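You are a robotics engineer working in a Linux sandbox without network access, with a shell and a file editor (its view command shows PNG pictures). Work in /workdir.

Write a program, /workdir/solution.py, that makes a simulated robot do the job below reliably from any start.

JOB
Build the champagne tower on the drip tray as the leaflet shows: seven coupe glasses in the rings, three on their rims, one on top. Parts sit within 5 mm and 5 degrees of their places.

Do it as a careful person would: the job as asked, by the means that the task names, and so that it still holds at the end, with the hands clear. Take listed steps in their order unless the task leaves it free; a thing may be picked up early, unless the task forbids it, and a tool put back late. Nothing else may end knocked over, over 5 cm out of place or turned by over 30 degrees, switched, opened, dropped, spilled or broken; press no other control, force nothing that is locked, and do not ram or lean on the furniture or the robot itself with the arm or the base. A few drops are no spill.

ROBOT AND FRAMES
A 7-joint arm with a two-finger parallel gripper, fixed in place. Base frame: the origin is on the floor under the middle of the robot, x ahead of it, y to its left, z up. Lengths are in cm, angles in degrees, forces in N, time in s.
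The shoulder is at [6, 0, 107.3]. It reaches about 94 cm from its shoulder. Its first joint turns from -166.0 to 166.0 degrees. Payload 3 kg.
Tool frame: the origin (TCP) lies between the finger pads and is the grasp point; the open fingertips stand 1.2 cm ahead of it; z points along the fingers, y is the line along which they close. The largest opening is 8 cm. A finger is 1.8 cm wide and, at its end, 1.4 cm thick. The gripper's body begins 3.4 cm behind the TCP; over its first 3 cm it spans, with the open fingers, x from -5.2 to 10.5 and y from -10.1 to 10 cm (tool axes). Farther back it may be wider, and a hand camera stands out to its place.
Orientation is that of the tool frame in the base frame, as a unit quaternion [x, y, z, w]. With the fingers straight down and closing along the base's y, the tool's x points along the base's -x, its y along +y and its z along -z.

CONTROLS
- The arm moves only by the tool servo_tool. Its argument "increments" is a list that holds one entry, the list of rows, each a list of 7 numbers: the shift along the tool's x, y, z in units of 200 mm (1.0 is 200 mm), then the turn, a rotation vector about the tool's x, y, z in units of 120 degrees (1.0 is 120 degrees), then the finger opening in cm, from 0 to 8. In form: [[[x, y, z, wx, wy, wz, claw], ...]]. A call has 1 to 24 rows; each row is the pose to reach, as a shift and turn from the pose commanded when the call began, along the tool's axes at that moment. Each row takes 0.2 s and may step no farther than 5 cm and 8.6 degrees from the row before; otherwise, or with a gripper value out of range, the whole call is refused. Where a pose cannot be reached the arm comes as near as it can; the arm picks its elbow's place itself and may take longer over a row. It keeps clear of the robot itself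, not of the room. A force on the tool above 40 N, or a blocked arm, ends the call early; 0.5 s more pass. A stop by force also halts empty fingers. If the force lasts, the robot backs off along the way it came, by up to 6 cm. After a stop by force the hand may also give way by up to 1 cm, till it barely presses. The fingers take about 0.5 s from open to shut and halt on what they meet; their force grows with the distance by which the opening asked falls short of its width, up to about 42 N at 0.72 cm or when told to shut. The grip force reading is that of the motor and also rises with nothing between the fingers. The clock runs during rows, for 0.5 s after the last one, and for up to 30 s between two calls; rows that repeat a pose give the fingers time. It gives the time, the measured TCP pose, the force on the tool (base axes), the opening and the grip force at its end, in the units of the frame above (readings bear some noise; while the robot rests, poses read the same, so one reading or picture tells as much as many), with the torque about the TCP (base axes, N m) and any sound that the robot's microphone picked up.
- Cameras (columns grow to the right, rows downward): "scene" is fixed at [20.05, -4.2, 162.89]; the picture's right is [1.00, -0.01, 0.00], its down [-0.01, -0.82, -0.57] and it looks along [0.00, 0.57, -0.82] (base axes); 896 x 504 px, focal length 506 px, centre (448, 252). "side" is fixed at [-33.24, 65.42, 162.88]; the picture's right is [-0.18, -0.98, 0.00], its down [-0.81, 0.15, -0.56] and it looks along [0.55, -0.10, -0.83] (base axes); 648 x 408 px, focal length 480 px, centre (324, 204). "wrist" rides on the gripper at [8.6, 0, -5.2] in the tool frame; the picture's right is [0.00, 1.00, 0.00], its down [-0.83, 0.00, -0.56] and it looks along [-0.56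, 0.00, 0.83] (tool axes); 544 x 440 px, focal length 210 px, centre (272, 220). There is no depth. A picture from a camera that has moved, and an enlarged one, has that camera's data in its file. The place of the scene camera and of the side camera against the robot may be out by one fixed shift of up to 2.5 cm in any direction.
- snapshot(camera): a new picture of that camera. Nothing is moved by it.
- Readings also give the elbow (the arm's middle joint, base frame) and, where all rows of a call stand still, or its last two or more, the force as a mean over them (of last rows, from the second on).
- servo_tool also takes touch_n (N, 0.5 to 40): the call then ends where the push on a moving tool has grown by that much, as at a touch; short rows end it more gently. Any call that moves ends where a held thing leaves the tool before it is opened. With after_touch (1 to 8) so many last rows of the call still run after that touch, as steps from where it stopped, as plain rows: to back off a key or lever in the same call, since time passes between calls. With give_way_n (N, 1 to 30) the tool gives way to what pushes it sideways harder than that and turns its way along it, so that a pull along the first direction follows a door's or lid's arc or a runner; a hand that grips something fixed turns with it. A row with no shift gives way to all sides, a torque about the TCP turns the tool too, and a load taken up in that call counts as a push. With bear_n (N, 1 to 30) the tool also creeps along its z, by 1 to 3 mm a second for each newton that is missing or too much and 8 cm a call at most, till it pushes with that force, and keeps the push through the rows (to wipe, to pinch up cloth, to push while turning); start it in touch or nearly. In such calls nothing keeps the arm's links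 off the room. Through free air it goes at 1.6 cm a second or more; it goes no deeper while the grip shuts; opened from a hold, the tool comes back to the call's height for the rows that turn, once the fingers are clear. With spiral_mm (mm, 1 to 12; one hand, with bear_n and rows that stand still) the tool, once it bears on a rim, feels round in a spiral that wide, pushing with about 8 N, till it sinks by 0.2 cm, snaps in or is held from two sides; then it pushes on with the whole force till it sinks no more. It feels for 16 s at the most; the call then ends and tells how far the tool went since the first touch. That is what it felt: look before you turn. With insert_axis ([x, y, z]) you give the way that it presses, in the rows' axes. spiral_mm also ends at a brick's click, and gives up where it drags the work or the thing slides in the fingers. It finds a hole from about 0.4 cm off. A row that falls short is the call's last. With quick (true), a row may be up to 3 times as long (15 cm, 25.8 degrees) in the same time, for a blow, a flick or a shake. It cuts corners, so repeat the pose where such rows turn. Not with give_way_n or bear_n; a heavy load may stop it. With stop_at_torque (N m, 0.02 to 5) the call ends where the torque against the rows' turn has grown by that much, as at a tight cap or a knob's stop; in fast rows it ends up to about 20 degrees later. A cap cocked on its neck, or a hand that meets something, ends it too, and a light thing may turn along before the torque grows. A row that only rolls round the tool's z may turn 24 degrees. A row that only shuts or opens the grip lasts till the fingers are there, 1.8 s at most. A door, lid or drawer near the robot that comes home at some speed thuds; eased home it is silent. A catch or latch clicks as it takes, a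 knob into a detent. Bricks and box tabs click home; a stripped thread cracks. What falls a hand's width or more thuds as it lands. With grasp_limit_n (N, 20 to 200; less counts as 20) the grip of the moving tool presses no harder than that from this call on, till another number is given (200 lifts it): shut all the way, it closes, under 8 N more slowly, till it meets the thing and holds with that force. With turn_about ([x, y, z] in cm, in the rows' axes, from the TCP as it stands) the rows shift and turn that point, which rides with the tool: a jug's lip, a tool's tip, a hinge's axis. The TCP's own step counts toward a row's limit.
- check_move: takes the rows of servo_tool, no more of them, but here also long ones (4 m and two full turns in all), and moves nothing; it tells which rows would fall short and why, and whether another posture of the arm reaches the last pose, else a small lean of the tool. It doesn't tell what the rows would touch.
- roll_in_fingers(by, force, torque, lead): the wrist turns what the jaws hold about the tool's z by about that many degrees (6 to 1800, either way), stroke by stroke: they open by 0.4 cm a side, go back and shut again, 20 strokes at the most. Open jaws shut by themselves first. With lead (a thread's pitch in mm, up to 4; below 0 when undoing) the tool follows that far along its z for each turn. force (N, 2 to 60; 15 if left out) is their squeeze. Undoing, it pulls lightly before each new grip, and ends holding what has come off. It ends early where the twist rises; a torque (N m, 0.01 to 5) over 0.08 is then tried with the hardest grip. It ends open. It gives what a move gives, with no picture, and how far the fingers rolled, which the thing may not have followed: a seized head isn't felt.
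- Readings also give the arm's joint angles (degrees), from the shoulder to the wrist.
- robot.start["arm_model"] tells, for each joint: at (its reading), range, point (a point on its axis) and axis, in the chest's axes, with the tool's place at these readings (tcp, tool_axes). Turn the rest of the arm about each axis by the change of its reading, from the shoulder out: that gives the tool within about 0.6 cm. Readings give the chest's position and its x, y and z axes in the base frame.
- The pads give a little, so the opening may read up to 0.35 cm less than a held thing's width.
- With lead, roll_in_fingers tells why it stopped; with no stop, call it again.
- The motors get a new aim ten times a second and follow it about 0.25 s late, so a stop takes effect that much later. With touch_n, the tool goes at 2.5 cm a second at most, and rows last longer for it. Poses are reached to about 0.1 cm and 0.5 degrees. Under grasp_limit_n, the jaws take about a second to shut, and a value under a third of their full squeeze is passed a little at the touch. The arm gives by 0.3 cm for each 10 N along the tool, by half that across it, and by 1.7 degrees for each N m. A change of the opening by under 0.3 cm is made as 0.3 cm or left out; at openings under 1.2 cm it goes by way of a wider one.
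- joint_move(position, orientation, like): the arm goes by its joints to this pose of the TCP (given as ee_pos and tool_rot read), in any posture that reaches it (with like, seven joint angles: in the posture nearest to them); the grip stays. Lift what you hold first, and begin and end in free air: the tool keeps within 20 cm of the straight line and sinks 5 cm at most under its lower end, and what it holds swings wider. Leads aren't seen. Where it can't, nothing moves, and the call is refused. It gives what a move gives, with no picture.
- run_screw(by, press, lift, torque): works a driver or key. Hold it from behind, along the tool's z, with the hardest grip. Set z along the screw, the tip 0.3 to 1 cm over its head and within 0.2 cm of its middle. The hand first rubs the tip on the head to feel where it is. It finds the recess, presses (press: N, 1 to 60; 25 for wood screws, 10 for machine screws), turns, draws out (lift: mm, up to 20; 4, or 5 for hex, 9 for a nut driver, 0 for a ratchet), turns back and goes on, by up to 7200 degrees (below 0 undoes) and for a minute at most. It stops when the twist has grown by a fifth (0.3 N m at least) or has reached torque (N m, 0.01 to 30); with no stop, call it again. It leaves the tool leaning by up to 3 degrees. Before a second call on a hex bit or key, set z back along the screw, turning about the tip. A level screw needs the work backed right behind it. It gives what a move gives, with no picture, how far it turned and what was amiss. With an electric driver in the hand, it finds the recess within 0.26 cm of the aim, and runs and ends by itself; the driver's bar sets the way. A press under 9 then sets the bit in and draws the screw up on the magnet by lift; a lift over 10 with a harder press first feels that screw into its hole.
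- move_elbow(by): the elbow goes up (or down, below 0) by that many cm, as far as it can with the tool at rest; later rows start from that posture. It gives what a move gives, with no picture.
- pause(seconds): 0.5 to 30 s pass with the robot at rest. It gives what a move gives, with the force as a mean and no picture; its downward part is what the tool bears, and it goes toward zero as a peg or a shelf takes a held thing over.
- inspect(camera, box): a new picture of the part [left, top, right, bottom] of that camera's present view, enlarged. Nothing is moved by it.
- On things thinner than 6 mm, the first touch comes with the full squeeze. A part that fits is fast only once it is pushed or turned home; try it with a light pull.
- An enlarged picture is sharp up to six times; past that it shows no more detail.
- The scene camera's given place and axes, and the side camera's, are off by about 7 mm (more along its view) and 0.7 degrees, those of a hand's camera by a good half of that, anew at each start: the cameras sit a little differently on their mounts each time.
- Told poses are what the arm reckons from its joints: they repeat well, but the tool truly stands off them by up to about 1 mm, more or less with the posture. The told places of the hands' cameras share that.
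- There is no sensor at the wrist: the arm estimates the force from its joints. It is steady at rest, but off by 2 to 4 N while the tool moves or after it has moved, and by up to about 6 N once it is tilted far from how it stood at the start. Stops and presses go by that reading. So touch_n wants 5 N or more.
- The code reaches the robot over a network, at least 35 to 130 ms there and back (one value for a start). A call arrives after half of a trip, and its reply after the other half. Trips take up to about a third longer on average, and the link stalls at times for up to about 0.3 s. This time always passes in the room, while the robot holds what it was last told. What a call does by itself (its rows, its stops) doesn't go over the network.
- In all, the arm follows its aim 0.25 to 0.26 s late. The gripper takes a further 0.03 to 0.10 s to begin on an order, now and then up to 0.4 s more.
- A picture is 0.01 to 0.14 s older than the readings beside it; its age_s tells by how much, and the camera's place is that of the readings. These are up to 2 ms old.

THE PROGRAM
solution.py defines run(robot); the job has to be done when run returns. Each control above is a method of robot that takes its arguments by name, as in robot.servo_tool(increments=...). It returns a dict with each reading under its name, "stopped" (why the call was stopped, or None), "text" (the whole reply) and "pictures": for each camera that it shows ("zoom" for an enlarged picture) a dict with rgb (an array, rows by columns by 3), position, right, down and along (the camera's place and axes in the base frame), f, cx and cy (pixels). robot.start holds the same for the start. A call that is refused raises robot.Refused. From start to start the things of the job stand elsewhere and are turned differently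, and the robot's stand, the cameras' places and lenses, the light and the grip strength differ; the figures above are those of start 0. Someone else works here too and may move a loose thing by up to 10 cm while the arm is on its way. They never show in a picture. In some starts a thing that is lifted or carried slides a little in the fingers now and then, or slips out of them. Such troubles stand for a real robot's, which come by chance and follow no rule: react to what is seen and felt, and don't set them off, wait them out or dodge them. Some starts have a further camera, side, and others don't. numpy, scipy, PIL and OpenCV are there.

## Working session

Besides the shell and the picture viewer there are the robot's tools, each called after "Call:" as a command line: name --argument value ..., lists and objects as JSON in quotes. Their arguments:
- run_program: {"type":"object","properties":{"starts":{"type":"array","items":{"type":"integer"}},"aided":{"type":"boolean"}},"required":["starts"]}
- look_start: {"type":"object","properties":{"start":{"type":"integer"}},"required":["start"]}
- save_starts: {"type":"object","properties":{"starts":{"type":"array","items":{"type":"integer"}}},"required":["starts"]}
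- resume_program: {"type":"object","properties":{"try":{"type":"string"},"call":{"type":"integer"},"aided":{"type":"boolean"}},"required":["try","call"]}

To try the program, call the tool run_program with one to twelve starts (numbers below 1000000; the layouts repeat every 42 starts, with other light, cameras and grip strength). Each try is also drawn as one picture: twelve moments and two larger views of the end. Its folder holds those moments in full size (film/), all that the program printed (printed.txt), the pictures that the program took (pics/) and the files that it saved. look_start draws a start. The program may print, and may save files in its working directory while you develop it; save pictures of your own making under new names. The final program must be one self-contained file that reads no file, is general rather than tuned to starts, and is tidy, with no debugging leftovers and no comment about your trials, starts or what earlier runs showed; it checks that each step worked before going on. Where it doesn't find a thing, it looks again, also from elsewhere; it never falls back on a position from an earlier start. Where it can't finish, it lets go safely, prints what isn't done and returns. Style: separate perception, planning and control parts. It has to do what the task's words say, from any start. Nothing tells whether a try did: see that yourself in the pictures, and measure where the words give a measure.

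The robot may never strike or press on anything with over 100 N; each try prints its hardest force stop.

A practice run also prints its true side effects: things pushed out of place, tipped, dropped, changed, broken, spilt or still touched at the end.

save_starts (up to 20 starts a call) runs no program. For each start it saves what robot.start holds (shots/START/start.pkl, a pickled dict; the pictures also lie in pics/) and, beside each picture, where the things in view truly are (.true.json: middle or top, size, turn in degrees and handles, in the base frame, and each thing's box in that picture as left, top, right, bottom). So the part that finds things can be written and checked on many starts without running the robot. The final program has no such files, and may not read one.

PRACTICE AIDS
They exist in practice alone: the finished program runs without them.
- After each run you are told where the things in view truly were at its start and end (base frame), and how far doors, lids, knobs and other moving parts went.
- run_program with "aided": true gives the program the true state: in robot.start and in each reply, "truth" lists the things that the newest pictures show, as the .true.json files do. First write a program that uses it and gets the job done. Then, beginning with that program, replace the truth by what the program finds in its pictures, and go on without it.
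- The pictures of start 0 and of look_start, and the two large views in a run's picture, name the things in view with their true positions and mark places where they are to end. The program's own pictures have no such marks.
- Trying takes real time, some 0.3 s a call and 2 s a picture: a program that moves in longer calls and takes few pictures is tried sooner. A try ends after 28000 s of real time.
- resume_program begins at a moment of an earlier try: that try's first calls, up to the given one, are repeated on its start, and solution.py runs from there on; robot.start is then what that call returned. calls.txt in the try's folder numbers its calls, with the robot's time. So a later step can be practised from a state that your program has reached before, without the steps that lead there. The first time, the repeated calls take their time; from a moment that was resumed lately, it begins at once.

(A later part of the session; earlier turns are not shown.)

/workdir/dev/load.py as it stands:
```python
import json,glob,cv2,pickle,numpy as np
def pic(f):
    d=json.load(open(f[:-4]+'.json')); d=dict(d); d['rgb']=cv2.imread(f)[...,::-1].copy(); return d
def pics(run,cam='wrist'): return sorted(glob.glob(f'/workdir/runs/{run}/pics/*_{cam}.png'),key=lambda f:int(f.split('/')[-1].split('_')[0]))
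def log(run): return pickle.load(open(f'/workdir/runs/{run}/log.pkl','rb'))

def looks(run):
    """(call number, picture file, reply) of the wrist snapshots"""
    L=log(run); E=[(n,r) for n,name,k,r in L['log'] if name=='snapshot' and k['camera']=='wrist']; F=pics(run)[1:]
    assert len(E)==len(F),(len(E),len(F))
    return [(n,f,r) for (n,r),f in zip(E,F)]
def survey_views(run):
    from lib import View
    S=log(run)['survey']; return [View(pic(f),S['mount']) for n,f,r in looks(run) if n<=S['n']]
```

```bash
cd /workdir; cat src/5_job.py
```

```text
class Surveyor:
    """Takes the hand camera round to find the tray, the leaflet, the glasses and the free room."""

    LOWEST = 38.0           # over the table, for ways that count on nothing but TALLEST
    TRAY_VIEWS = [(34, 95, 0), (19, 140, 18), (19, 220, -18), (34, 265, 0), (34, 350, 0)]   # height, wrist, lean
    CLOSE_VIEWS = (110.0, 220.0, 330.0)     # wrist
    TABLE_VIEWS = [(-15, 8, 38), (-34, 12, 38), (-54, -2, 38), (-34, -16, 38), (-36, -26, 58), (-46, -4, 58),
                   (-30, 16, 58), (0, 12, 58), (-12, -10, 58), (0, -32, 58), (16, -10, 58), (32, 16, 58),
                   (44, -4, 58), (36, -26, 58), (32, -16, 38), (34, 12, 38), (15, 8, 38)]     # right, back, height

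    def __init__(self, robot, arm):
        self.robot, self.arm = robot, arm
        self.shoulder = arm.kinematics.shoulder
        self.mount = np.zeros(6)

    def look(self):
        return View(self.robot.snapshot(camera="wrist")["pictures"]["wrist"], self.mount)

    def look_from(self, pose):
        self.arm.move(pose)
        self.arm.raise_elbow()
        return self.look()

    def over(self, point, height, wrist, lean):
        return Pose(point + height * UP, pointing_down(heading(point - self.shoulder) + wrist) @ turn([0.0, lean, 0.0]))

    def tray_guesses(self):
        """Rough places of the tray: from the fixed cameras, then from a sweep of the hand camera."""
        heights = self.shoulder[2] + np.arange(-46.0, -15.0, 3.0)
        for camera in sorted(set(self.robot.start["pictures"]) - {"wrist"}):
            view = View(self.robot.snapshot(camera=camera)["pictures"][camera])
            yield spot_tray(view, self.shoulder, 90.0, heights)
        self.arm.rise_to(self.shoulder[2] + 15.0)
        for swing in heading(self.arm.aim.place - self.shoulder) + np.array([0.0, -35.0, 35.0]):
            view = self.look_from(self.over(self.shoulder + 45.0 * unit(swing), 15.0, 180.0, 0.0))
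            yield spot_tray(view, self.shoulder, 90.0, heights)

    def study_tray(self):
        """Find the tray and calibrate the hand camera on it: (tray, views)."""
        for score, rough in self.tray_guesses():
            if score < 0.35:
                continue
            self.arm.rise_to(rough[2] + 40.0)
            views = [self.look_from(self.over(rough, 40.0, 180.0, 0.0))]
            tray = find_tray(views[0], rough, 15.0, rough[2] + np.arange(-8.0, 9.0, 2.0))
            if tray is None:
                continue
            views += [self.look_from(self.over(tray.centre, *view)) for view in self.TRAY_VIEWS]
            guesses = [find_tray(view, tray.centre, 18.0, tray.centre[2] + np.arange(-2.0, 3.0, 2.0)) or tray
                       for view in views]
            tray, mount, support = fit_tray(views, guesses, self.mount)
            if support > 0.7:
                self.mount = mount
                return tray, views
        raise Trouble("the drip tray was not found")

    def study_table(self, tray, yaw, offset):
        """Views from above. Where the robot's own frame is in the way, the view is taken from lower down."""
        views = []
        for right, back, height in self.TABLE_VIEWS:
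            point = tray.centre + right * unit(yaw - 90.0) + back * unit(yaw)
            poses = (overhead_pose(self.arm.kinematics, point + z * UP)
                     for z in (max(height + offset, self.LOWEST), self.LOWEST))
            pose = next(filter(self.arm.can_reach, poses), None)
            if pose is not None:
                with suppress(Trouble):
                    views.append(self.look_from(pose))
        return views

    def study(self, point, outline):
        """Enlarged views of the outline, with the hand over this point of the table or as near to it as it gets."""
        swing, distance = heading(point - self.shoulder), np.clip(level_distance(point, self.shoulder), 28.0, 68.0)
        point, views = np.array([*(self.shoulder + distance * unit(swing))[:2], point[2]]), []
        self.arm.rise_to(point[2] + self.LOWEST)
        for wrist in self.CLOSE_VIEWS:
            box = self.look_from(self.over(point, self.LOWEST, wrist, 0.0)).box(outline, 4)
            views.append(View(self.robot.inspect(camera="wrist", box=box)["pictures"]["zoom"], self.mount))
        return views

    def study_tower(self, tray):
        return self.study(tray.centre, np.array([circle(tray.centre + tier * GLASS_HEIGHT * UP, radius)
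                                                 for tier, radius in enumerate((TRAY_RADIUS + 2.0, 13.0, 9.5, 5.0))]))

    def study_glass(self, tray, rough):
        return self.study(np.array([*rough.top[:2], tray.centre[2]]), circle(rough.top, 2.5 * GLASS_RADIUS))


class Builder:
    """Builds the tower glass by glass and checks each step."""

    GLASSES = 11
    FULL_TIERS = (7, 10, 11)
    STEPS = 20              # for one place of the tower, at the most
    SETBACKS = 5
    WELL_PLACED = (0.3, 2.0)    # shift and tilt
    PASSABLE = (0.42, 3.5)

    def __init__(self, robot):
        self.arm = Arm(robot, Kinematics(robot.start))
        self.surveyor = Surveyor(robot, self.arm)
        self.tray = self.planner = None
        self.slots, self.loose, self.fallen, self.spots, self.shunned = [], [], [], [], []
        self.built = {}     # feet, by the index of their slot
        self.attempts = Counter()
        self.transfer = self.held = None

    @property
    def feet(self):
        return self.loose + list(self.built.values()) + stand_ins(self.fallen, self.tray)

    @property
    def missing(self):
        return self.GLASSES - len(self.built) - len(self.loose) - len(self.fallen)

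    def survey(self):
        """Find the tray, the leaflet, the glasses and the free room."""
        if self.planner:
            self.take_stock(self.planner.leaflet.yaw, [])
            return
        self.tray, views = self.surveyor.study_tray()
        leaflet = find_leaflet(views, self.tray, table_colour(views, self.tray))
        self.take_stock(leaflet.yaw if leaflet else heading(self.tray.centre - self.arm.ways.shoulder), views)

    def take_stock(self, yaw, views):
        """Find the loose glasses and the free room, with a second round if something is missing."""
        kinematics, astray = self.arm.kinematics, self.check_tower() if self.slots else []
        for offset in (0.0, -4.0):
            views = views + self.surveyor.study_table(self.tray, yaw, offset)
            colour = table_colour(views, self.tray)
            self.loose = find_glasses(views, self.tray, self.tray.centre, 60.0, 0.28) + astray
            self.find_fallen(views, colour)
            leaflet = find_leaflet(views, self.tray, colour)
            if leaflet and self.missing <= 0:
                break
        if leaflet is None:
            raise Trouble("the leaflet was not found")
        room = map_room(views, self.tray, leaflet, self.feet, colour)
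        self.planner = Planner(Space(kinematics, self.tray, room), self.tray, leaflet, self.shunned)
        if not self.built:
            self.slots = self.planner.slots()

    def find_fallen(self, views, colour):
        """Seek the glasses that are missing among the things that lie on the table."""
        self.fallen = []
        for rough in spot_fallen(views, self.tray, self.loose, colour)[:3] if self.missing > 0 else []:
            with suppress(Trouble):
                if self.missing > 0:
                    glass = see_fallen(self.surveyor.study_glass(self.tray, rough), self.tray, rough)
                    self.fallen += [glass] if glass else []

    def check_tower(self):
        """See which glasses still stand in their places. Gives the others that are found in the tower."""
        views = self.surveyor.study_tower(self.tray)
        if not any(map(self.tray_unmoved, views)):
            self.follow_tray()
            views = self.surveyor.study_tower(self.tray)
        built, astray = {}, find_stacked(views, self.tray)
        for index, slot in reversed(list(enumerate(self.slots))):
            foot = agreed_foot(views, slot, 1 if index in self.built else 2)
            if any(stands_on(upper, slot) for upper in [*built.values(), *astray]):
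                built[index] = self.built.get(index, slot)
            elif foot is not None and index in self.built and level_distance(foot, self.built[index]) < 0.4:
                built[index] = self.built[index]
            elif foot is not None:
                astray = without(astray, foot) + [foot]
            if index in built:
                astray = without(astray, slot)
        self.built = built
        return astray

    def tray_unmoved(self, view):
        """Whether the view shows the tray's rings in their places, or the glasses that hide them."""
        fits = ((fit_standing(view, foot, 0.6), foot) for foot in self.built.values())
        return tray_in_place(view, self.tray) or any(
            support > 0.3 and level_distance(seen, foot) < 0.4 for (seen, support), foot in fits)

    def follow_tray(self):
        """Find a tray that has been moved, and move the tower's places with it."""
        old = self.tray
        found = find_tray(self.surveyor.look(), old.centre, 20.0, old.centre[2:])
        if found is None:
            raise Trouble("the drip tray is gone")
        spin = wrap(found.yaw - old.yaw, 60.0)
        self.tray = Tray(found.centre, old.yaw + spin)
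        self.slots = [found.centre + turn(spin * UP) @ (slot - old.centre) for slot in self.slots]
        self.built = {index: self.slots[index] for index in self.built}

    def go_over(self, pose):
        """Take the empty hand to a place high above the pose."""
        route = self.planner.empty_route(self.arm.aim, pose, self.feet)
        if route is None:
            raise Trouble("there is no clear way to the glass")
        self.arm.move(route[0])
        self.arm.opening = 8.0
        self.arm.move(*route[1:])
        self.arm.raise_elbow()

    def were_moved(self, view, foot):
        """Bring a glass and its neighbours up to date. Tells whether any of them was moved."""
        before, self.loose = self.loose, follow_glasses(view, self.loose, foot, self.tray)
        return self.loose is not before

    def approach(self):
        """Bring the open hand over the glass. Gives the glass, or None if things have been moved."""
        arm, grip, source = self.arm, self.transfer.grip, self.transfer.source
        hover = grip.hover(self.transfer.pick_pose)
        self.go_over(hover)
        if self.were_moved(self.surveyor.look(), source.foot):
            return None
        above, arm.opening = arm.aim, grip.opening
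        if source.fallen:
            arm.creep(hover)
        else:
            arm.move(hover, speed=0.7)
        view = self.surveyor.look()
        if self.were_moved(view, source.foot):
            return None
        glass = see_glass(view, source)
        if glass is None and not self.were_moved(self.surveyor.look_from(above), source.foot):
            raise Trouble("a glass is not where it was")
        return glass

    def pick(self, glass):
        arm, grip = self.arm, self.transfer.grip
        pose = grip.pose(glass if glass.fallen else Glass(glass.plumb_foot), self.transfer.pick_yaw)
        arm.move(grip.hover(pose), speed=0.7)
        if not arm.feel(pose, 0.4):
            raise Trouble("the fingers met something above the glass")
        arm.set_fingers(grip.closing)
        if not grip.holds(arm.width):
            raise Trouble("the fingers did not close on the glass")
        self.held = Held(glass, arm.pose)
        if off_tray(glass.foot, self.tray) and not glass.fallen:
            self.spots = without(self.spots, glass.foot) + [glass.foot]

    def carry(self, target, *goals, speed):
        """Move with the glass and see how it sits in the fingers. Gives the pose that stands it on the target."""
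        arm, grip = self.arm, self.transfer.grip
        arm.move(*goals, speed=speed)
        if not grip.holds(arm.width):
            raise Slip
        view = self.surveyor.look()
        glass, support = follow_held(view, self.held.at(arm.pose), arm.pose.axes[:, 1])
        if support < 0.4:
            raise Trouble("the glass can't be made out in the fingers")
        self.held = Held(glass, arm.pose)
        if not off_tray(target, self.tray) and not self.tray_unmoved(view):
            raise Trouble("the tray is not where it was")
        seat = seating(arm.pose, glass, target)
        if self.planner.space.ease([seat], grip, self.feet)[0] < -0.3:
            raise Trouble("the glass sits too crooked in the fingers")
        return seat

    def route_to(self, pose):
        route = self.planner.loaded_route(self.arm.aim, pose, self.transfer.grip, self.held.at(self.arm.aim), self.feet)
        if route is None:
            raise Trouble("there is no clear way for the glass")
        return route

    def place(self, target, yaw):
        """Stand the held glass on the target and see where it stands."""
        arm, grip = self.arm, self.transfer.grip
        seat = self.carry(target.foot, *self.route_to(grip.pose(target, yaw)), speed=0.5)
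        arm.move(seat.at_height(arm.aim.place[2]), speed=0.3)
        for _ in range(3):
            seat = self.carry(target.foot, seat.shifted(2.0 * UP), speed=0.3)
            if self.touch_down(seat):
                break
        else:
            raise Trouble("the glass does not sit down in its place")
        arm.set_fingers(grip.opening)
        self.held = None
        arm.move(grip.hover(arm.aim), speed=0.3)
        glass = see_glass(self.surveyor.look(), target)
        if glass is None:
            raise Trouble("the glass does not stand where it was put")
        return glass

    def touch_down(self, seat):
        """Lower the glass till it stands. Tells whether that was at the right height."""
        arm = self.arm
        arm.move(seat.shifted(2.0 * UP), speed=0.3)
        return (arm.feel(seat.shifted(0.6 * UP), 0.3) and not arm.feel(seat.shifted(-0.4 * UP), 0.05)
                and abs(arm.pose.place[2] - seat.place[2]) < 0.22 and self.transfer.grip.holds(arm.width))

    def set_down(self, target, yaw):
        """Put a glass that was picked up lying on the table, upright or not, and see from above where it is."""
        arm, grip = self.arm, self.transfer.grip
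        seat = grip.pose(target, yaw)
        arm.creep(*self.route_to(seat), seat.shifted(2.0 * UP))
        if not grip.holds(arm.width):
            raise Slip
        if arm.feel(seat.shifted(-0.8 * UP), 0.12) or arm.pose.place[2] > seat.place[2] + 0.8:
            raise Trouble("the glass does not sit down on the table")
        arm.set_fingers(grip.opening)
        self.held = None
        arm.creep(grip.hover(arm.aim), arm.aim.shifted(16.0 * UP))
        views = self.surveyor.study_glass(self.tray, target)
        glass = see_fallen(views, self.tray, target) if target.fallen else see_standing(views, self.tray, target.foot)
        if glass is None:
            raise Trouble("the glass is not where it was put")
        return glass

    def put(self, target, yaw):
        return self.set_down(target, yaw) if self.transfer.source.fallen else self.place(target, yaw)

    def step(self):
        """One transfer towards the first empty place of the tower."""
        index = min(set(range(self.GLASSES)) - set(self.built))
        self.transfer = self.planner.next_transfer(self.slots[index], self.loose, self.fallen,
                                                   list(self.built.values()), self.spots)
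        if self.transfer is None:
            raise Trouble("no glass can be brought to the next place")
        glass = self.approach()
        if glass is None:
            return
        self.strike_off(self.transfer.source)
        if not self.fits(glass, index):
            self.pick(glass)
            glass = self.put(self.transfer.target, self.transfer.place_yaw)
            self.attempts[index] += not off_tray(glass.foot, self.tray)
        self.transfer = None
        if self.fits(glass, index):
            self.built[index] = glass.plumb_foot
            self.confirm_tier()
        elif glass.fallen:
            self.fallen.append(glass)
        else:
            self.loose.append(glass.plumb_foot)

    def strike_off(self, glass):
        """Forget the place of a glass that is about to be taken."""
        if glass.fallen:
            self.fallen.remove(glass)
        else:
            self.loose = without(self.loose, glass.foot)
            self.built = {index: foot for index, foot in self.built.items() if without([foot], glass.foot)}

    def fits(self, glass, index):
        """Whether the glass stands well in this place. After several attempts more is let pass."""
        shift, tilt = self.WELL_PLACED if self.attempts[index] < 3 else self.PASSABLE
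        return np.linalg.norm(glass.foot - self.slots[index]) < shift and glass.tilt < tilt

    def confirm_tier(self):
        count = len(self.built)
        if count in self.FULL_TIERS:
            self.loose += self.check_tower()
            if len(self.built) < count:
                raise Trouble("the tower is not as it was built")

    def shun_transfer(self):
        """Keep later plans away from the pose at which the present transfer failed."""
        if self.transfer:
            self.shunned.append(self.transfer.place_pose if self.held else self.transfer.pick_pose)

    @property
    def holding(self):
        return self.held is not None and self.transfer.grip.holds(self.arm.width)

    def let_go(self):
        """Put a glass that is still held back where it came from, or else straight down, and take the hand up."""
        arm, transfer = self.arm, self.transfer
        if transfer is None:
            return
        with suppress(Trouble):
            if self.holding:
                self.put(transfer.source, transfer.pick_yaw)
        with suppress(Trouble):
            if self.holding:
                arm.feel(arm.aim.at_height(self.tray.centre[2] + GLASS_HEIGHT - 2.0), 0.3)
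        self.held = self.transfer = None
        arm.set_fingers(max(arm.opening, transfer.grip.opening))
        with suppress(Trouble):
            arm.move(transfer.grip.hover(arm.aim), speed=0.3)
            arm.opening = 8.0
            arm.rise_to(self.tray.centre[2] + Surveyor.LOWEST)

    def recover(self, trouble):
        """Free the hand after a setback and bring the arm back into its usual posture."""
        if not isinstance(trouble, Slip):
            self.shun_transfer()
        self.let_go()
        if self.tray and self.arm.aim.place[2] > self.tray.centre[2] + TALLEST:
            self.arm.raise_elbow()
        print(f"Looking round again: {trouble}.")

    def build(self):
        steps, setbacks, surveyed = Counter(), Counter(), False
        while not surveyed or len(self.built) < self.GLASSES:
            stage = len(self.built)
            steps[stage] += 1
            if steps[stage] > self.STEPS:
                raise Trouble("the glasses don't stay in their places")
            try:
                if surveyed:
                    self.step()
                else:
                    self.survey()
                surveyed = True
            except Trouble as trouble:
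                setbacks[stage] += 1
                if setbacks[stage] > self.SETBACKS:
                    raise
                self.recover(trouble)
                surveyed = False
        self.arm.rise_to(self.tray.centre[2] + Surveyor.LOWEST + 6.0)


def run(robot):
    builder = Builder(robot)
    try:
        builder.build()
    except (Trouble, robot.Refused) as trouble:
        with suppress(Trouble, robot.Refused):
            builder.let_go()
        print(f"Not done: {trouble}; {len(builder.built)} of {Builder.GLASSES} glasses stand in the tower.")
    else:
        print("The tower stands.")
```

```bash
cd /workdir; cat src/3a_kin.py; wc src/*.py
```

```text
class Kinematics:
    """The arm's joints for many poses at once."""

    SPARE = np.array([4.0, 6.0, 6.0, 3.5, 10.0, 8.0, 12.0])     # kept from the joints' ends
    LEAST_BEND = 35.0

    def __init__(self, start):
        model = start["arm_model"]
        chest, origin = np.array(start["chest axes"], float).T, np.array(start["chest position"], float)
        self.home = np.array(model["at"], float)
        self.points = origin + np.array(model["point"]) @ chest.T
        self.axes = np.array(model["axis"]) @ chest.T
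        self.axes /= np.linalg.norm(self.axes, axis=1, keepdims=True)
        self.tool = Pose(origin + chest @ model["tcp"], chest @ np.array(model["tool_axes"]).T)
        self.low, self.high = np.array(model["range"], float).T + [self.SPARE, -self.SPARE]
        self.low[3] = self.LEAST_BEND
        self.shoulder = self.points[0]
        self.ways = Ways(self.shoulder)

    def forward(self, joints):
        """Points and axes of the joints, and place and axes of the tool."""
        rotation, shift = np.tile(np.eye(3), (len(joints), 1, 1)), np.zeros((len(joints), 3))
        points, axes = [], []
        for point, axis, angle in zip(self.points, self.axes, (joints - self.home).T):
            points.append(rotation @ point + shift)
            axes.append(rotation @ axis)
            rotation = rotation @ turn(angle[:, None] * axis)
            shift = points[-1] - rotation @ point
        return np.stack(points, 1), np.stack(axes, 1), rotation @ self.tool.place + shift, rotation @ self.tool.axes

    def inverse(self, poses):
        """Joint angles with the elbow up, and whether they reach each pose with some travel to spare."""
        places, axes = np.array([pose.place for pose in poses]), np.array([pose.axes for pose in poses])
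        swing = heading(places - self.shoulder)
        wrist = self.ways.wrist_turn(heading(axes[:, :, 1]) + 90.0, swing)
        joints = np.tile([0.0, 15.0, 0.0, 115.0, 0.0, 55.0, 0.0], (len(places), 1))
        joints[:, 0], joints[:, 6] = swing, 180.0 - wrist
        moving = [0, 1, 3, 4, 5, 6]
        for _ in range(12):
            points, spins, place, tool_axes = self.forward(joints)
            twist = np.radians(turn_vector(axes @ tool_axes.transpose(0, 2, 1)))
            miss = np.hstack([places - place, 20 * twist])
            slopes = np.dstack([np.cross(spins, place[:, None] - points), 20 * spins])[:, moving]
            step = np.degrees(np.linalg.solve(slopes @ slopes.transpose(0, 2, 1) + 2 * np.eye(6),
                                              slopes @ miss[..., None])[..., 0])
            joints[:, moving] += step / np.maximum(1.0, np.abs(step).max(1, keepdims=True) / 25)
        inside = np.all((joints > self.low) & (joints < self.high), 1)
        return joints, inside & (np.linalg.norm(miss, axis=1) < 0.2)
  177   722  5539 src/0_head.py
  515  3263 26040 src/1_perception.py
   59   264  2489 src/2_poses.py
   49   321  2836 src/3a_kin.py
  356  2212 18677 src/3b_plan.py
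  123   590  5881 src/4_control.py
  420  2009 19897 src/5_job.py
 1699  9381 81359 total
```

```bash
cd /workdir; head -12 runs/028_start62/grip.txt; cat runs/028_start62/printed.txt | tail; grep -n -i "force\|stop" runs/028_start62/calls.txt | head; ls runs/028_start62; sed -n 1,515p src/1_perception.py | grep -n "def \|class "
```

```text
1 shallow ok 7.11 20.0
2 deep ok 6.84 16.7
3 deepfirm ok 6.81 15.8
4 shallow ok 7.08 19.9
5 deep ok 6.81 16.4
6 deepfirm SLID [ 0.    0.   -1.84] 0
7 shallow ok 6.99 20.5
8 deep ok 6.72 19.2
9 deepfirm ok 6.72 19.9
10 shallow ok 6.99 20.0
11 deep ok 6.72 20.0
12 deepfirm ok 6.72 20.1
calls.txt
film
film.png
grip.txt
pics
printed.txt
solution.py
6:class View:
9:    def __init__(self, picture, mount=None):
18:    def remount(self, mount):
22:    def project(self, points):
28:    def sample(self, image, points, outside=0.0):
34:    def box(self, points, border):
42:    def green(self):
46:    def gold(self):
50:    def pale(self):
54:    def pale_lines(self):
58:    def gold_lines(self):
62:    def teal(self):
67:    def copper(self):
73:def plane(centre, half, step):
80:def band(inner, outer, step):
87:def average(image, kernel):
91:def thin_lines(image, width):
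96:class Trace:
99:    def __init__(self, view, image, curves, reach, contrast):
125:    def errors(self, curves):
130:    def support(self, curves, within=0.08):
135:def solve(errors, start, scale):
139:def ring_circles(tray):
143:def spot_tray(view, around, half, heights):
157:def match_rings(view, centre, heights):
177:def fit_tray(views, guesses, mount=None, free_height=True):
182:    def unpack(values):
188:    def errors(values):
203:def find_tray(view, around, half, heights):
214:def tray_in_place(view, tray):
220:def gold_circle(glass):
224:def fit_standing(view, foot, reach=0.9):
226:    def rim(values):
238:def find_foot(view, glass):
245:    def shade(radius, spoke):
257:def fit_glass(view, guess):
259:    def unpack(values):
263:    def errors(values):
281:def see_glass(view, guess):
293:def follow_held(view, guess, hinge):
303:def spot_glasses(views, centre, half):
316:def find_glasses(views, tray, around, half, support):
326:def see_standing(views, tray, spot):
332:def spot_fallen(views, tray, feet, colour):
342:    def volume(images, best):
347:    def share(values, glass, sizes, count=6):
352:    def score(glass):
373:def stem_line(glass):
377:def fit_lying(views, guess, trust=0.05):
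379:    def unpack(values):
383:    def errors(values):
398:def see_fallen(views, tray, rough):
407:def table_colour(views, tray):
414:def bare_table(view, colour):
418:def find_leaflet(views, tray, colour):
429:        def mean(left, right, near, far):
443:def table_edges(bare, leaflet):
455:def map_room(views, tray, leaflet, feet, colour):
492:def agreed_foot(views, guess, votes):
499:def find_stacked(views, tray):
507:def follow_glasses(view, feet, foot, tray):
```

```bash
cd /workdir; sed -n 1,330p src/1_perception.py
```

```text
# ---------------------------------------------------------------------------------------------
# Perception
# ---------------------------------------------------------------------------------------------

class View:
    """A picture with its camera. The mount is the camera's shift and turn from its told pose."""

    def __init__(self, picture, mount=None):
        self.rgb = np.asarray(picture["rgb"], np.float32)
        self.told_place = np.array(picture["position"], float)
        self.told_axes = np.column_stack([picture["right"], picture["down"], picture["along"]])
        self.focal = float(picture["f"])
        self.middle = np.array([picture["cx"], picture["cy"]], float)
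        self.size = np.array(self.rgb.shape[1::-1])
        self.remount(np.zeros(6) if mount is None else mount)

    def remount(self, mount):
        self.place = self.told_place + self.told_axes @ mount[:3]
        self.axes = self.told_axes @ turn(mount[3:])

    def project(self, points):
        """Pixels of points, and the pixels that one cm covers there (NaN behind the camera)."""
        local = (points - self.place) @ self.axes
        scale = self.focal / np.where(local[..., 2] > 1.0, local[..., 2], np.nan)
        return self.middle + local[..., :2] * scale[..., None], scale

    def sample(self, image, points, outside=0.0):
        """The image's values at a two-dimensional array of points."""
        pixels = np.nan_to_num(self.project(points)[0] - 0.5, nan=-9.0).astype(np.float32)
        return cv2.remap(image.astype(np.float32), np.clip(pixels, -9, 9999), None, cv2.INTER_LINEAR,
                         borderValue=outside)

    def box(self, points, border):
        """The part of the picture that holds the points."""
        pixels = self.project(points)[0].reshape(-1, 2)
        low = np.clip(np.nanmin(pixels, 0) - border, 0, self.size - 32)
        high = np.clip(np.nanmax(pixels, 0) + border, low + 32, self.size)
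        return [int(v) for v in (*low, *high)]

    @property
    def green(self):
        return self.rgb[..., 1]

    @property
    def gold(self):
        return self.rgb[..., 1] - self.rgb[..., 2]

    @cached_property
    def pale(self):
        return self.rgb.min(2)

    @property
    def pale_lines(self):
        return np.clip((thin_lines(self.pale, 7) - 10) / 30, 0, 1)

    @cached_property
    def gold_lines(self):
        return np.clip((thin_lines(cv2.GaussianBlur(self.gold, (0, 0), 0.6), 9) - 6) / 14, 0, 1)

    @cached_property
    def teal(self):
        red, green, blue = np.moveaxis(cv2.GaussianBlur(self.rgb, (0, 0), 1.0) + 8, 2, 0)
        return np.log((green + blue) / (2 * red))

    @property
    def copper(self):
        red, green, blue = np.moveaxis(cv2.GaussianBlur(self.rgb, (0, 0), 0.8), 2, 0)
        redness = (red - green) / (red + 20)
        return (redness > 0.14) & (green - blue > -0.1 * (red - green)) & (green - blue < 0.9 * (red - green))


def plane(centre, half, step):
    """A level square grid of points."""
    ticks = step * np.arange(-round(half / step), round(half / step) + 1)
    x, y = np.meshgrid(ticks, ticks, indexing="ij")
    return centre + np.dstack([x, y, np.zeros_like(x)])


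def band(inner, outer, step):
    """A kernel that averages over a ring-shaped band."""
    radius = np.linalg.norm(plane(np.zeros(3), outer + step, step), axis=2)
    kernel = np.clip(np.minimum(radius - inner, outer - radius) / step + 0.5, 0, 1)
    return (kernel / kernel.sum()).astype(np.float32)


def average(image, kernel):
    return cv2.filter2D(image, -1, kernel, borderType=cv2.BORDER_CONSTANT)


def thin_lines(image, width):
    return cv2.morphologyEx(np.ascontiguousarray(image), cv2.MORPH_TOPHAT,
                            cv2.getStructuringElement(cv2.MORPH_ELLIPSE, (width, width)))


class Trace:
    """Where a picture shows the lines that are expected near some curves."""

    def __init__(self, view, image, curves, reach, contrast):
        pixels, scale = view.project(curves)
        along = np.roll(pixels, -1, -2) - np.roll(pixels, 1, -2)
        normal = np.stack([along[..., 1], -along[..., 0]], -1)
        normal /= np.linalg.norm(normal, axis=-1, keepdims=True) + 1e-9
        pixels, normal, scale = pixels.reshape(-1, 2), normal.reshape(-1, 2), scale.ravel()
        offsets = np.linspace(-reach, reach, 41)
        spots = pixels[:, None] + (normal * scale[:, None])[:, None] * offsets[:, None] - 0.5
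        spots = np.nan_to_num(spots, nan=-9.0)
        profiles = ndimage.map_coordinates(image, [spots[..., 1], spots[..., 0]], order=1, cval=np.nan)
        self.in_view = ~np.isnan(profiles).any(1)
        profiles = np.nan_to_num(profiles)
        index = np.arange(len(offsets))
        peak = profiles[:, 5:-5].argmax(1)[:, None] + 5
        top = np.take_along_axis(profiles, peak, 1)
        base = np.maximum(np.where(index < peak, profiles, np.inf).min(1),
                          np.where(index > peak, profiles, np.inf).min(1))[:, None]
        excess = profiles - (base + 0.3 * (top - base))
        run = np.cumsum(excess <= 0, 1)
        weight = np.clip(excess, 0, 0.2 * np.abs(top - base)) * (run == np.take_along_axis(run, peak, 1))
        shift = weight @ offsets / (weight.sum(1) + 1e-9)
        self.view = view
        self.found = self.in_view & ((top - base)[:, 0] > contrast)
        self.pixels = (pixels + normal * (shift * scale)[:, None])[self.found]
        self.normal = (normal / scale[:, None])[self.found]

    def errors(self, curves):
        """How far, in cm across the line of sight, the curves lie from what was found."""
        pixels = self.view.project(curves)[0].reshape(-1, 2)[self.found]
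        return np.nan_to_num(((pixels - self.pixels) * self.normal).sum(1), nan=5.0)

    def support(self, curves, within=0.08):
        """The share of the curves that the picture confirms."""
        return np.sum(np.abs(self.errors(curves)) < within) / len(self.found)


def solve(errors, start, scale):
    return least_squares(errors, start, loss="cauchy", f_scale=scale, max_nfev=30).x


def ring_circles(tray):
    return np.array([circle(c + RING_TOP * UP, RING_RADIUS) for c in tray.rings()])


def spot_tray(view, around, half, heights):
    """A rough place of the tray from its copper wall: (score, centre on the table)."""
    step, copper, best = 0.5, view.copper, (0.0, None)
    wall, outside, inside = band(11.2, 12.6, step), band(13.8, 15.5, step), band(0.0, 9.5, step)
    for height in heights:
        grid = plane(np.array([around[0], around[1], height + 0.7 * TRAY_HEIGHT]), half, step)
        seen = view.sample(copper, grid)
        score = (average(seen, wall) - average(seen, outside)) * (average(seen, inside) < 0.6)
        cell = np.unravel_index(score.argmax(), score.shape)
        if score[cell] > best[0]:
            best = (float(score[cell]), np.array([*grid[cell][:2], height]))
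    return best


def match_rings(view, centre, heights):
    """The best match of the seven rings near a rough centre, sought along the line of sight."""
    step, best = 0.15, (-1.0, None)
    lines = np.clip(thin_lines(view.green, 7) / 40, 0, 1)
    yaws = np.arange(0.0, 60.0, 1.5)
    shifts = np.rint(RING_PITCH * unit(yaws[:, None] + 60.0 * np.arange(6))[..., :2] / step).astype(int)
    kernel = band(RING_RADIUS - 0.2, RING_RADIUS + 0.2, step)
    for height in heights:
        middle = view.place + (centre - view.place) * (height - view.place[2]) / (centre[2] - view.place[2])
        grid = plane(middle + RING_TOP * UP, 14.0, step)
        fit = average(view.sample(lines, grid), kernel)
        low, high = len(grid) // 2 - 15, len(grid) // 2 + 16
        for yaw, ring_shifts in zip(yaws, shifts):
            score = fit[low:high, low:high] + sum(fit[low + i:high + i, low + j:high + j] for i, j in ring_shifts)
            i, j = np.unravel_index(score.argmax(), score.shape)
            if score[i, j] > best[0]:
                best = (score[i, j], Tray(grid[low + i, low + j] - RING_TOP * UP, yaw))
    return best[1]


def fit_tray(views, guesses, mount=None, free_height=True):
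    """Refine the tray from a guess for each view and, if a mount is given, the camera's mount with it.

    Gives the tray, the mount and the share of the rings that the views confirm.
    """
    def unpack(values):
        if mount is not None:
            for view in views:
                view.remount(values[4:])
        return ring_circles(Tray(values[:3], values[3]))

    def errors(values):
        circles = unpack(values)
        pull = [0.05 * values[4:], [0.0 if free_height else 30 * (values[2] - first.centre[2])]]
        return np.concatenate([trace.errors(circles) for trace in traces] + pull)

    first = guesses[0]
    values = np.concatenate([first.centre, [first.yaw], [] if mount is None else mount])
    expected = [ring_circles(Tray(guess.centre, first.yaw + wrap(guess.yaw - first.yaw, 60.0))) for guess in guesses]
    for reach, scale in ((0.8, 0.3), (0.6, 0.1), (0.45, 0.04)):
        traces = [Trace(view, view.green, circles, reach, 18) for view, circles in zip(views, expected)]
        values = solve(errors, values, scale)
        expected = [unpack(values)] * len(views)
    return Tray(values[:3], values[3]), values[4:], np.mean([trace.support(expected[0]) for trace in traces])


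def find_tray(view, around, half, heights):
    """The tray in a picture of the hand camera, or None."""
    _, centre = spot_tray(view, around, half, heights)
    if centre is None:
        return None
    free_height = len(heights) > 1
    tray = match_rings(view, centre, centre[2] + (np.arange(-3.0, 3.1, 0.6) if free_height else np.zeros(1)))
    tray, _, support = fit_tray([view], [tray], free_height=free_height)
    return tray if support > 0.45 else None


def tray_in_place(view, tray):
    circles = ring_circles(tray)
    trace = Trace(view, view.green, circles, 0.45, 18)
    return trace.support(circles, 0.2) > 0.38 * trace.in_view.mean()


def gold_circle(glass):
    return circle(glass.foot + GOLD_HEIGHT * glass.axis, GOLD_RADIUS, glass.axis)


def fit_standing(view, foot, reach=0.9):
    """Refine the place of a glass that stands upright at a known height: (foot, support)."""
    def rim(values):
        return gold_circle(Glass(np.append(values, foot[2])))

    values = np.array(foot[:2])
    for span, scale in ((reach, 0.2), (0.5, 0.05)):
        trace = Trace(view, view.gold, rim(values), span, 12)
        if trace.found.sum() < 10:
            return foot, 0.0
        values = solve(lambda v: trace.errors(rim(v)), values, scale)
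    return np.append(values, foot[2]), trace.support(rim(values), 0.12)


def find_foot(view, glass):
    """The middle of the pale disc that shows near where the glass's foot is expected, or None."""
    step, half = 0.05, 16
    level = plane(FOOT_EDGE * UP, FOOT_RADIUS + 1.2, step)
    grid = glass.foot + level @ glass.axes.T
    image, corner = view.sample(view.green, grid), len(grid) // 2 - half

    def shade(radius, spoke):
        i, j = corner + np.rint(radius * spoke[:2] / step).astype(int)
        return image[i:i + 2 * half + 1, j:j + 2 * half + 1]

    rises = [np.min([shade(FOOT_RADIUS - inset, spoke) for inset in (0.08, 0.3, 0.55)], 0)
             - shade(FOOT_RADIUS + 0.08, spoke) for spoke in unit(np.arange(0.0, 360.0, 5.0))]
    votes = ndimage.gaussian_filter(np.clip(np.array(rises) / 30, 0, 1).mean(0), 0.7)
    i, j = np.unravel_index(votes.argmax(), votes.shape)
    rival = np.where(np.hypot(*np.ogrid[-i:len(votes) - i, -j:len(votes) - j]) > 0.35 / step, votes, 0).max()
    return grid[corner + i, corner + j] if votes[i, j] > 1.3 * rival else None


def fit_glass(view, guess):
    """Place and tilt of a glass seen from close by, from its rim and its foot: (glass, support)."""
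    def unpack(values):
        axis = turn([values[3], values[4], 0.0]) @ guess.axis
        return Glass(guess.top + values[:3] - GLASS_HEIGHT * axis, axis)

    def errors(values):
        glass = unpack(values)
        parts = [rim.errors(gold_circle(glass)), np.repeat(0.4 * values[:2], 20), 0.002 * values[3:]]
        if foot is not None:
            pixels, scale = view.project(np.array([glass.foot + FOOT_EDGE * glass.axis, foot]))
            parts.append(np.repeat(0.5 * (pixels[0] - pixels[1]) / scale[0], 60))
        return np.concatenate(parts)

    values, foot = np.zeros(5), None
    for scale in (0.15, 0.1, 0.05):
        rim = Trace(view, view.gold, gold_circle(unpack(values)), 0.5, 15)
        if rim.found.sum() < 20:
            return guess, 0.0
        values = solve(errors, values, scale)
        foot = find_foot(view, unpack(values))
    return unpack(values), rim.support(gold_circle(unpack(values)), 0.1)


def see_glass(view, guess):
    """A glass that is about as guessed, seen from close by, or None."""
    if guess.fallen:
        glass, rim, stem = fit_lying([view], guess, 0.5)
        return guess if rim + stem > 0.7 and level_distance(glass.top, guess.top) < 0.5 else None
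    foot, support = fit_standing(view, guess.foot)
    tilted, tilted_support = fit_glass(view, Glass(foot))
    if tilted.tilt > 1.5 and tilted_support > 0.45:
        return tilted
    return Glass(foot) if support > 0.45 else None


def follow_held(view, guess, hinge):
    """A held glass, which may have sunk in the fingers or swung about the hinge: (glass, support)."""
    fits = [fit_glass(view, guess)]
    if fits[0][1] < 0.6:
        axes = [turn(angle * hinge) @ guess.axis for angle in (0, 8, -8, 16, -16, 25, -25)]
        fits += [fit_glass(view, Glass(guess.top - drop * UP - GLASS_HEIGHT * axis, axis))
                 for axis in axes for drop in (0.0, 0.5, 1.0, 1.5)]
    return max(fits, key=lambda fit: fit[1] + 0.1 * (fit is fits[0]))


def spot_glasses(views, centre, half):
    """Rough feet of glasses that stand level with the centre, from the gold rims in the views that show them best."""
    step, scores = 0.25, []
    grid = plane(centre, half, step)
    rim, inside = band(GOLD_RADIUS - 0.15, GOLD_RADIUS + 0.15, step), band(1.5, GOLD_RADIUS - 0.9, step)
    for view in views:
        seen = view.sample(view.gold_lines, grid + GOLD_HEIGHT * UP)
        scores.append(average(cv2.dilate(seen, np.ones((2, 2))), rim) - average(seen, inside))
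    score = np.sort(scores, 0)[-3:].mean(0)
    peaks = (score > 0.4) & (score == ndimage.maximum_filter(score, 21))
    return grid[peaks][np.argsort(-score[peaks])]


def find_glasses(views, tray, around, half, support):
    """The feet of the upright glasses on the table whose rims the best views confirm with this support."""
    feet, guesses = [], spot_glasses(views, np.array([*around[:2], tray.centre[2]]), half)
    for guess in guesses[off_tray(guesses, tray)][:20]:
        fits = sorted((fit_standing(view, guess, 0.6) for view in views), key=lambda fit: -fit[1])[:3]
        if np.mean([fit[1] for fit in fits]) > support and all(level_distance(guess, foot) > 6 for foot in feet):
            feet.append(np.median([fit[0] for fit in fits], 0))
    return feet


def see_standing(views, tray, spot):
    """The glass that stands on the table at about this spot, or None."""
    return next((Glass(foot) for foot in find_glasses(views, tray, spot, 8.0, 0.4)
                 if level_distance(foot, spot) < GLASS_RADIUS), None)
```

```bash
cd /workdir; cat runs/028_start62/printed.txt | head; wc -l runs/028_start62/calls.txt; head -5 runs/028_start62/calls.txt | cut -c1-200; awk '{print $2,$4,$5}' runs/028_start62/grip.txt | awk '$1!="" {k=$1; if ($2+0>0){n[k]++; w[k]+=$2; f[k]+=$3; if(!(k in lo)||$2<lo[k])lo[k]=$2; if($2>hi[k])hi[k]=$2}} END{for(k in n)print k,n[k],w[k]/n[k],lo[k],hi[k],f[k]/n[k]}'; awk '{print $2,$4,$5}' runs/028_start64/grip.txt | awk '$1!="" {k=$1; if ($2+0>0){n[k]++; w[k]+=$2; f[k]+=$3; if(!(k in lo)||$2<lo[k])lo[k]=$2; if($2>hi[k])hi[k]=$2}} END{for(k in n)print k,n[k],w[k]/n[k],lo[k],hi[k],f[k]/n[k]}'; sed -n 24,30p runs/028_start62/grip.txt;  sed -n 39,44p runs/028_start62/grip.txt; cat dev/slips.py; python dev/slips.py
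```

```text
675 runs/028_start62/calls.txt
1 0.1 s snapshot
2 2.5 s servo_tool
3 4.5 s servo_tool
4 4.5 s snapshot
5 8.0 s servo_tool
shallow 39 7.07923 6.99 7.23 19.9769
deepfirm 39 6.81 6.72 6.96 19.6385
deep 36 6.82083 6.72 6.96 19.3389
shallow 38 7.05947 6.97 7.21 19.2263
deepfirm 38 6.78342 6.7 6.94 30.9895
deep 40 6.784 6.7 6.94 19.1975
24 deepfirm ok 6.72 19.8
25 shallow ok 6.99 19.9
26 deep SLID [-0.1   0.   -1.44] 0
27 deepfirm ok 6.72 19.5
28 shallow ok 6.99 20.5
29 deep ok 6.72 19.8
30 deepfirm ok 6.72 19.7
39 deepfirm ok 6.72 19.9
40 shallow ok 6.99 20.1
41 deep SLID [-0.1   0.   -1.44] 0
42 deepfirm ok 6.72 19.8
43 shallow ok 6.99 19.8
44 deep ok 6.72 19.8
import sys,glob; sys.path.insert(0,'/workdir/dev')
from load import *
from lib import *
np.set_printoptions(precision=1,suppress=True,linewidth=220)
nl=0;ns=0
for d in sorted(glob.glob('/workdir/runs/0[1-9]*')):
    run=d.split('/')[-1]
    if run<(sys.argv[1] if len(sys.argv)>1 else '012'): continue
    try: L=log(run)['log']
    except: continue
    grip=None
    for i,(n,name,k,r) in enumerate(L):
        if name=='servo_tool' and 'grasp_limit_n' in k and k['increments'][0][0][6] in(6.0,0.0): grip=r; nl+=1
        if 'left the tool' in (r.get('stopped') or ''):
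            ns+=1; p=np.array(r['ee_pos']); g=np.array(grip['ee_pos'])
            before={tuple(np.round(t['centre'])) for _,_,_,q in L[max(0,i-25):i] for t in q.get('truth') or [] if t['name']=='coupe glass'}
            after=[t for _,_,_,q in L[i:i+70] for t in q.get('truth') or [] if t['name']=='coupe glass']
            new=[t for t in after if np.hypot(*(np.array(t['centre'])-g)[:2])<25 and (tuple(np.round(t['centre'])) not in before or np.hypot(*(np.array(t['centre'])-g)[:2])<4)]
            t=min(new,key=lambda t:np.hypot(*(np.array(t['centre'])-g)[:2])) if new else None
            lean=np.degrees(np.arccos(-Rotation.from_quat(grip['tool_rot']).as_matrix()[2,2]))
            print(run,n,'w %.1f lean %.0f'%(grip['grip_width'],lean),'grip',g,'moved',p-g,'dt %.1f'%(r['clock']-grip['clock']),r['stopped'][11:17],'/',len(k['increments'][0]),'thud' if 'thud' in r['text'] else '','->',t and (np.array(t['centre'])-g,t['tilt']))
print(nl,'lifts',ns,'slips')
014_start15 200 w 0.4 lean 7 grip [39.1 46.1 82.3] moved [0.  0.  8.6] dt 1.6 row 5: / 24  -> (array([-0.2, -0.1, -3.9]), 0)
014_start24 137 w 7.2 lean 1 grip [12.1 69.7 82. ] moved [0. 0. 7.] dt 1.4 row 5: / 21  -> (array([ 0.2, -0.1, -3.6]), 0)
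014_start24 426 w 7.2 lean 0 grip [50.2 41.5 82.1] moved [-0.  -0.1  9.1] dt 1.4 row 5: / 11  -> (array([-0. , -0. , -3.6]), 1)
017_start53 226 w 7.2 lean 0 grip [-1.8 53.1 82.1] moved [-0.  -0.   8.2] dt 1.5 row 6: / 8  -> (array([ 3.7,  6.4, -3.9]), 70)
018_start53 220 w 7.2 lean 29 grip [13.4 66.6 78.4] moved [ 3.1 -1.7  7.3] dt 3.5 row 15 / 18  -> (array([ 2.6, -1.4, -0. ]), 0)
018_start53 317 w 7.2 lean 0 grip [15.9 65.3 82.1] moved [ 0. -0.  8.] dt 1.5 row 5: / 22  -> (array([ 0.1, -0.1, -3.7]), 0)
018_start53 1360 w 7.2 lean 0 grip [15.5 64.6 82. ] moved [ 15.9 -18.2  13.5] dt 9.9 row 9: / 10  -> (array([ 15.8, -18.4,   5.7]), 0)
025_start62 140 w 7.2 lean 0 grip [38.3 22.8 82. ] moved [-0.  -0.   9.2] dt 1.5 row 6: / 22  -> (array([-0. ,  0. , -3.6]), 0)
025_start62 328 w 7.2 lean 0 grip [48.7 44.4 82.1] moved [-0.  -0.1 17.3] dt 2.4 row 9: / 11 thud -> (array([-6.6, -1.6, -3.9]), 70)
026_start64 76 w 7.0 lean 24 grip [22.8 84.1 81.9] moved [-0.  -0.   8.1] dt 1.6 row 5: / 7  -> (array([ 0.6,  0.8, -3.5]), 0)
026_start64 257 w 7.1 lean 0 grip [16.2 56.4 81.9] moved [-0.  -0.1  9.5] dt 1.7 row 6: / 16  -> (array([ 7.5, -1.8, -4.2]), 79)
026_start64 373 w 0.4 lean 7 grip [46.  35.7 82.3] moved [-0.  -0.1  6.9] dt 1.6 row 5: / 18  -> (array([ 0.2, -0.1, -3.9]), 0)
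026_start71 456 w 7.2 lean 0 grip [60. 42. 82.] moved [-0.   0.   9.1] dt 1.5 row 5: / 11  -> (array([-0.2,  0.1, -3.3]), 4)
027_start78 262 w 7.1 lean 0 grip [52.7 27.6 82. ] moved [ 0.1 -0.   6.1] dt 1.4 row 4: / 11  -> (array([ 0.2,  0.1, -3.6]), 0)
027_start80 144 w 7.2 lean 0 grip [43.8  9.  82. ] moved [-0.1 -0.  10. ] dt 1.7 row 6: / 22  -> (array([-16.4,   7.6, -45.5]), 45)
027_start81 143 w 7.1 lean 0 grip [ 4.5 40.9 82.1] moved [-0.  -0.  11.5] dt 2.2 row 7: / 7 thud -> (array([ 8.8, -1.8, -4.8]), 85)
652 lifts 16 slips
```

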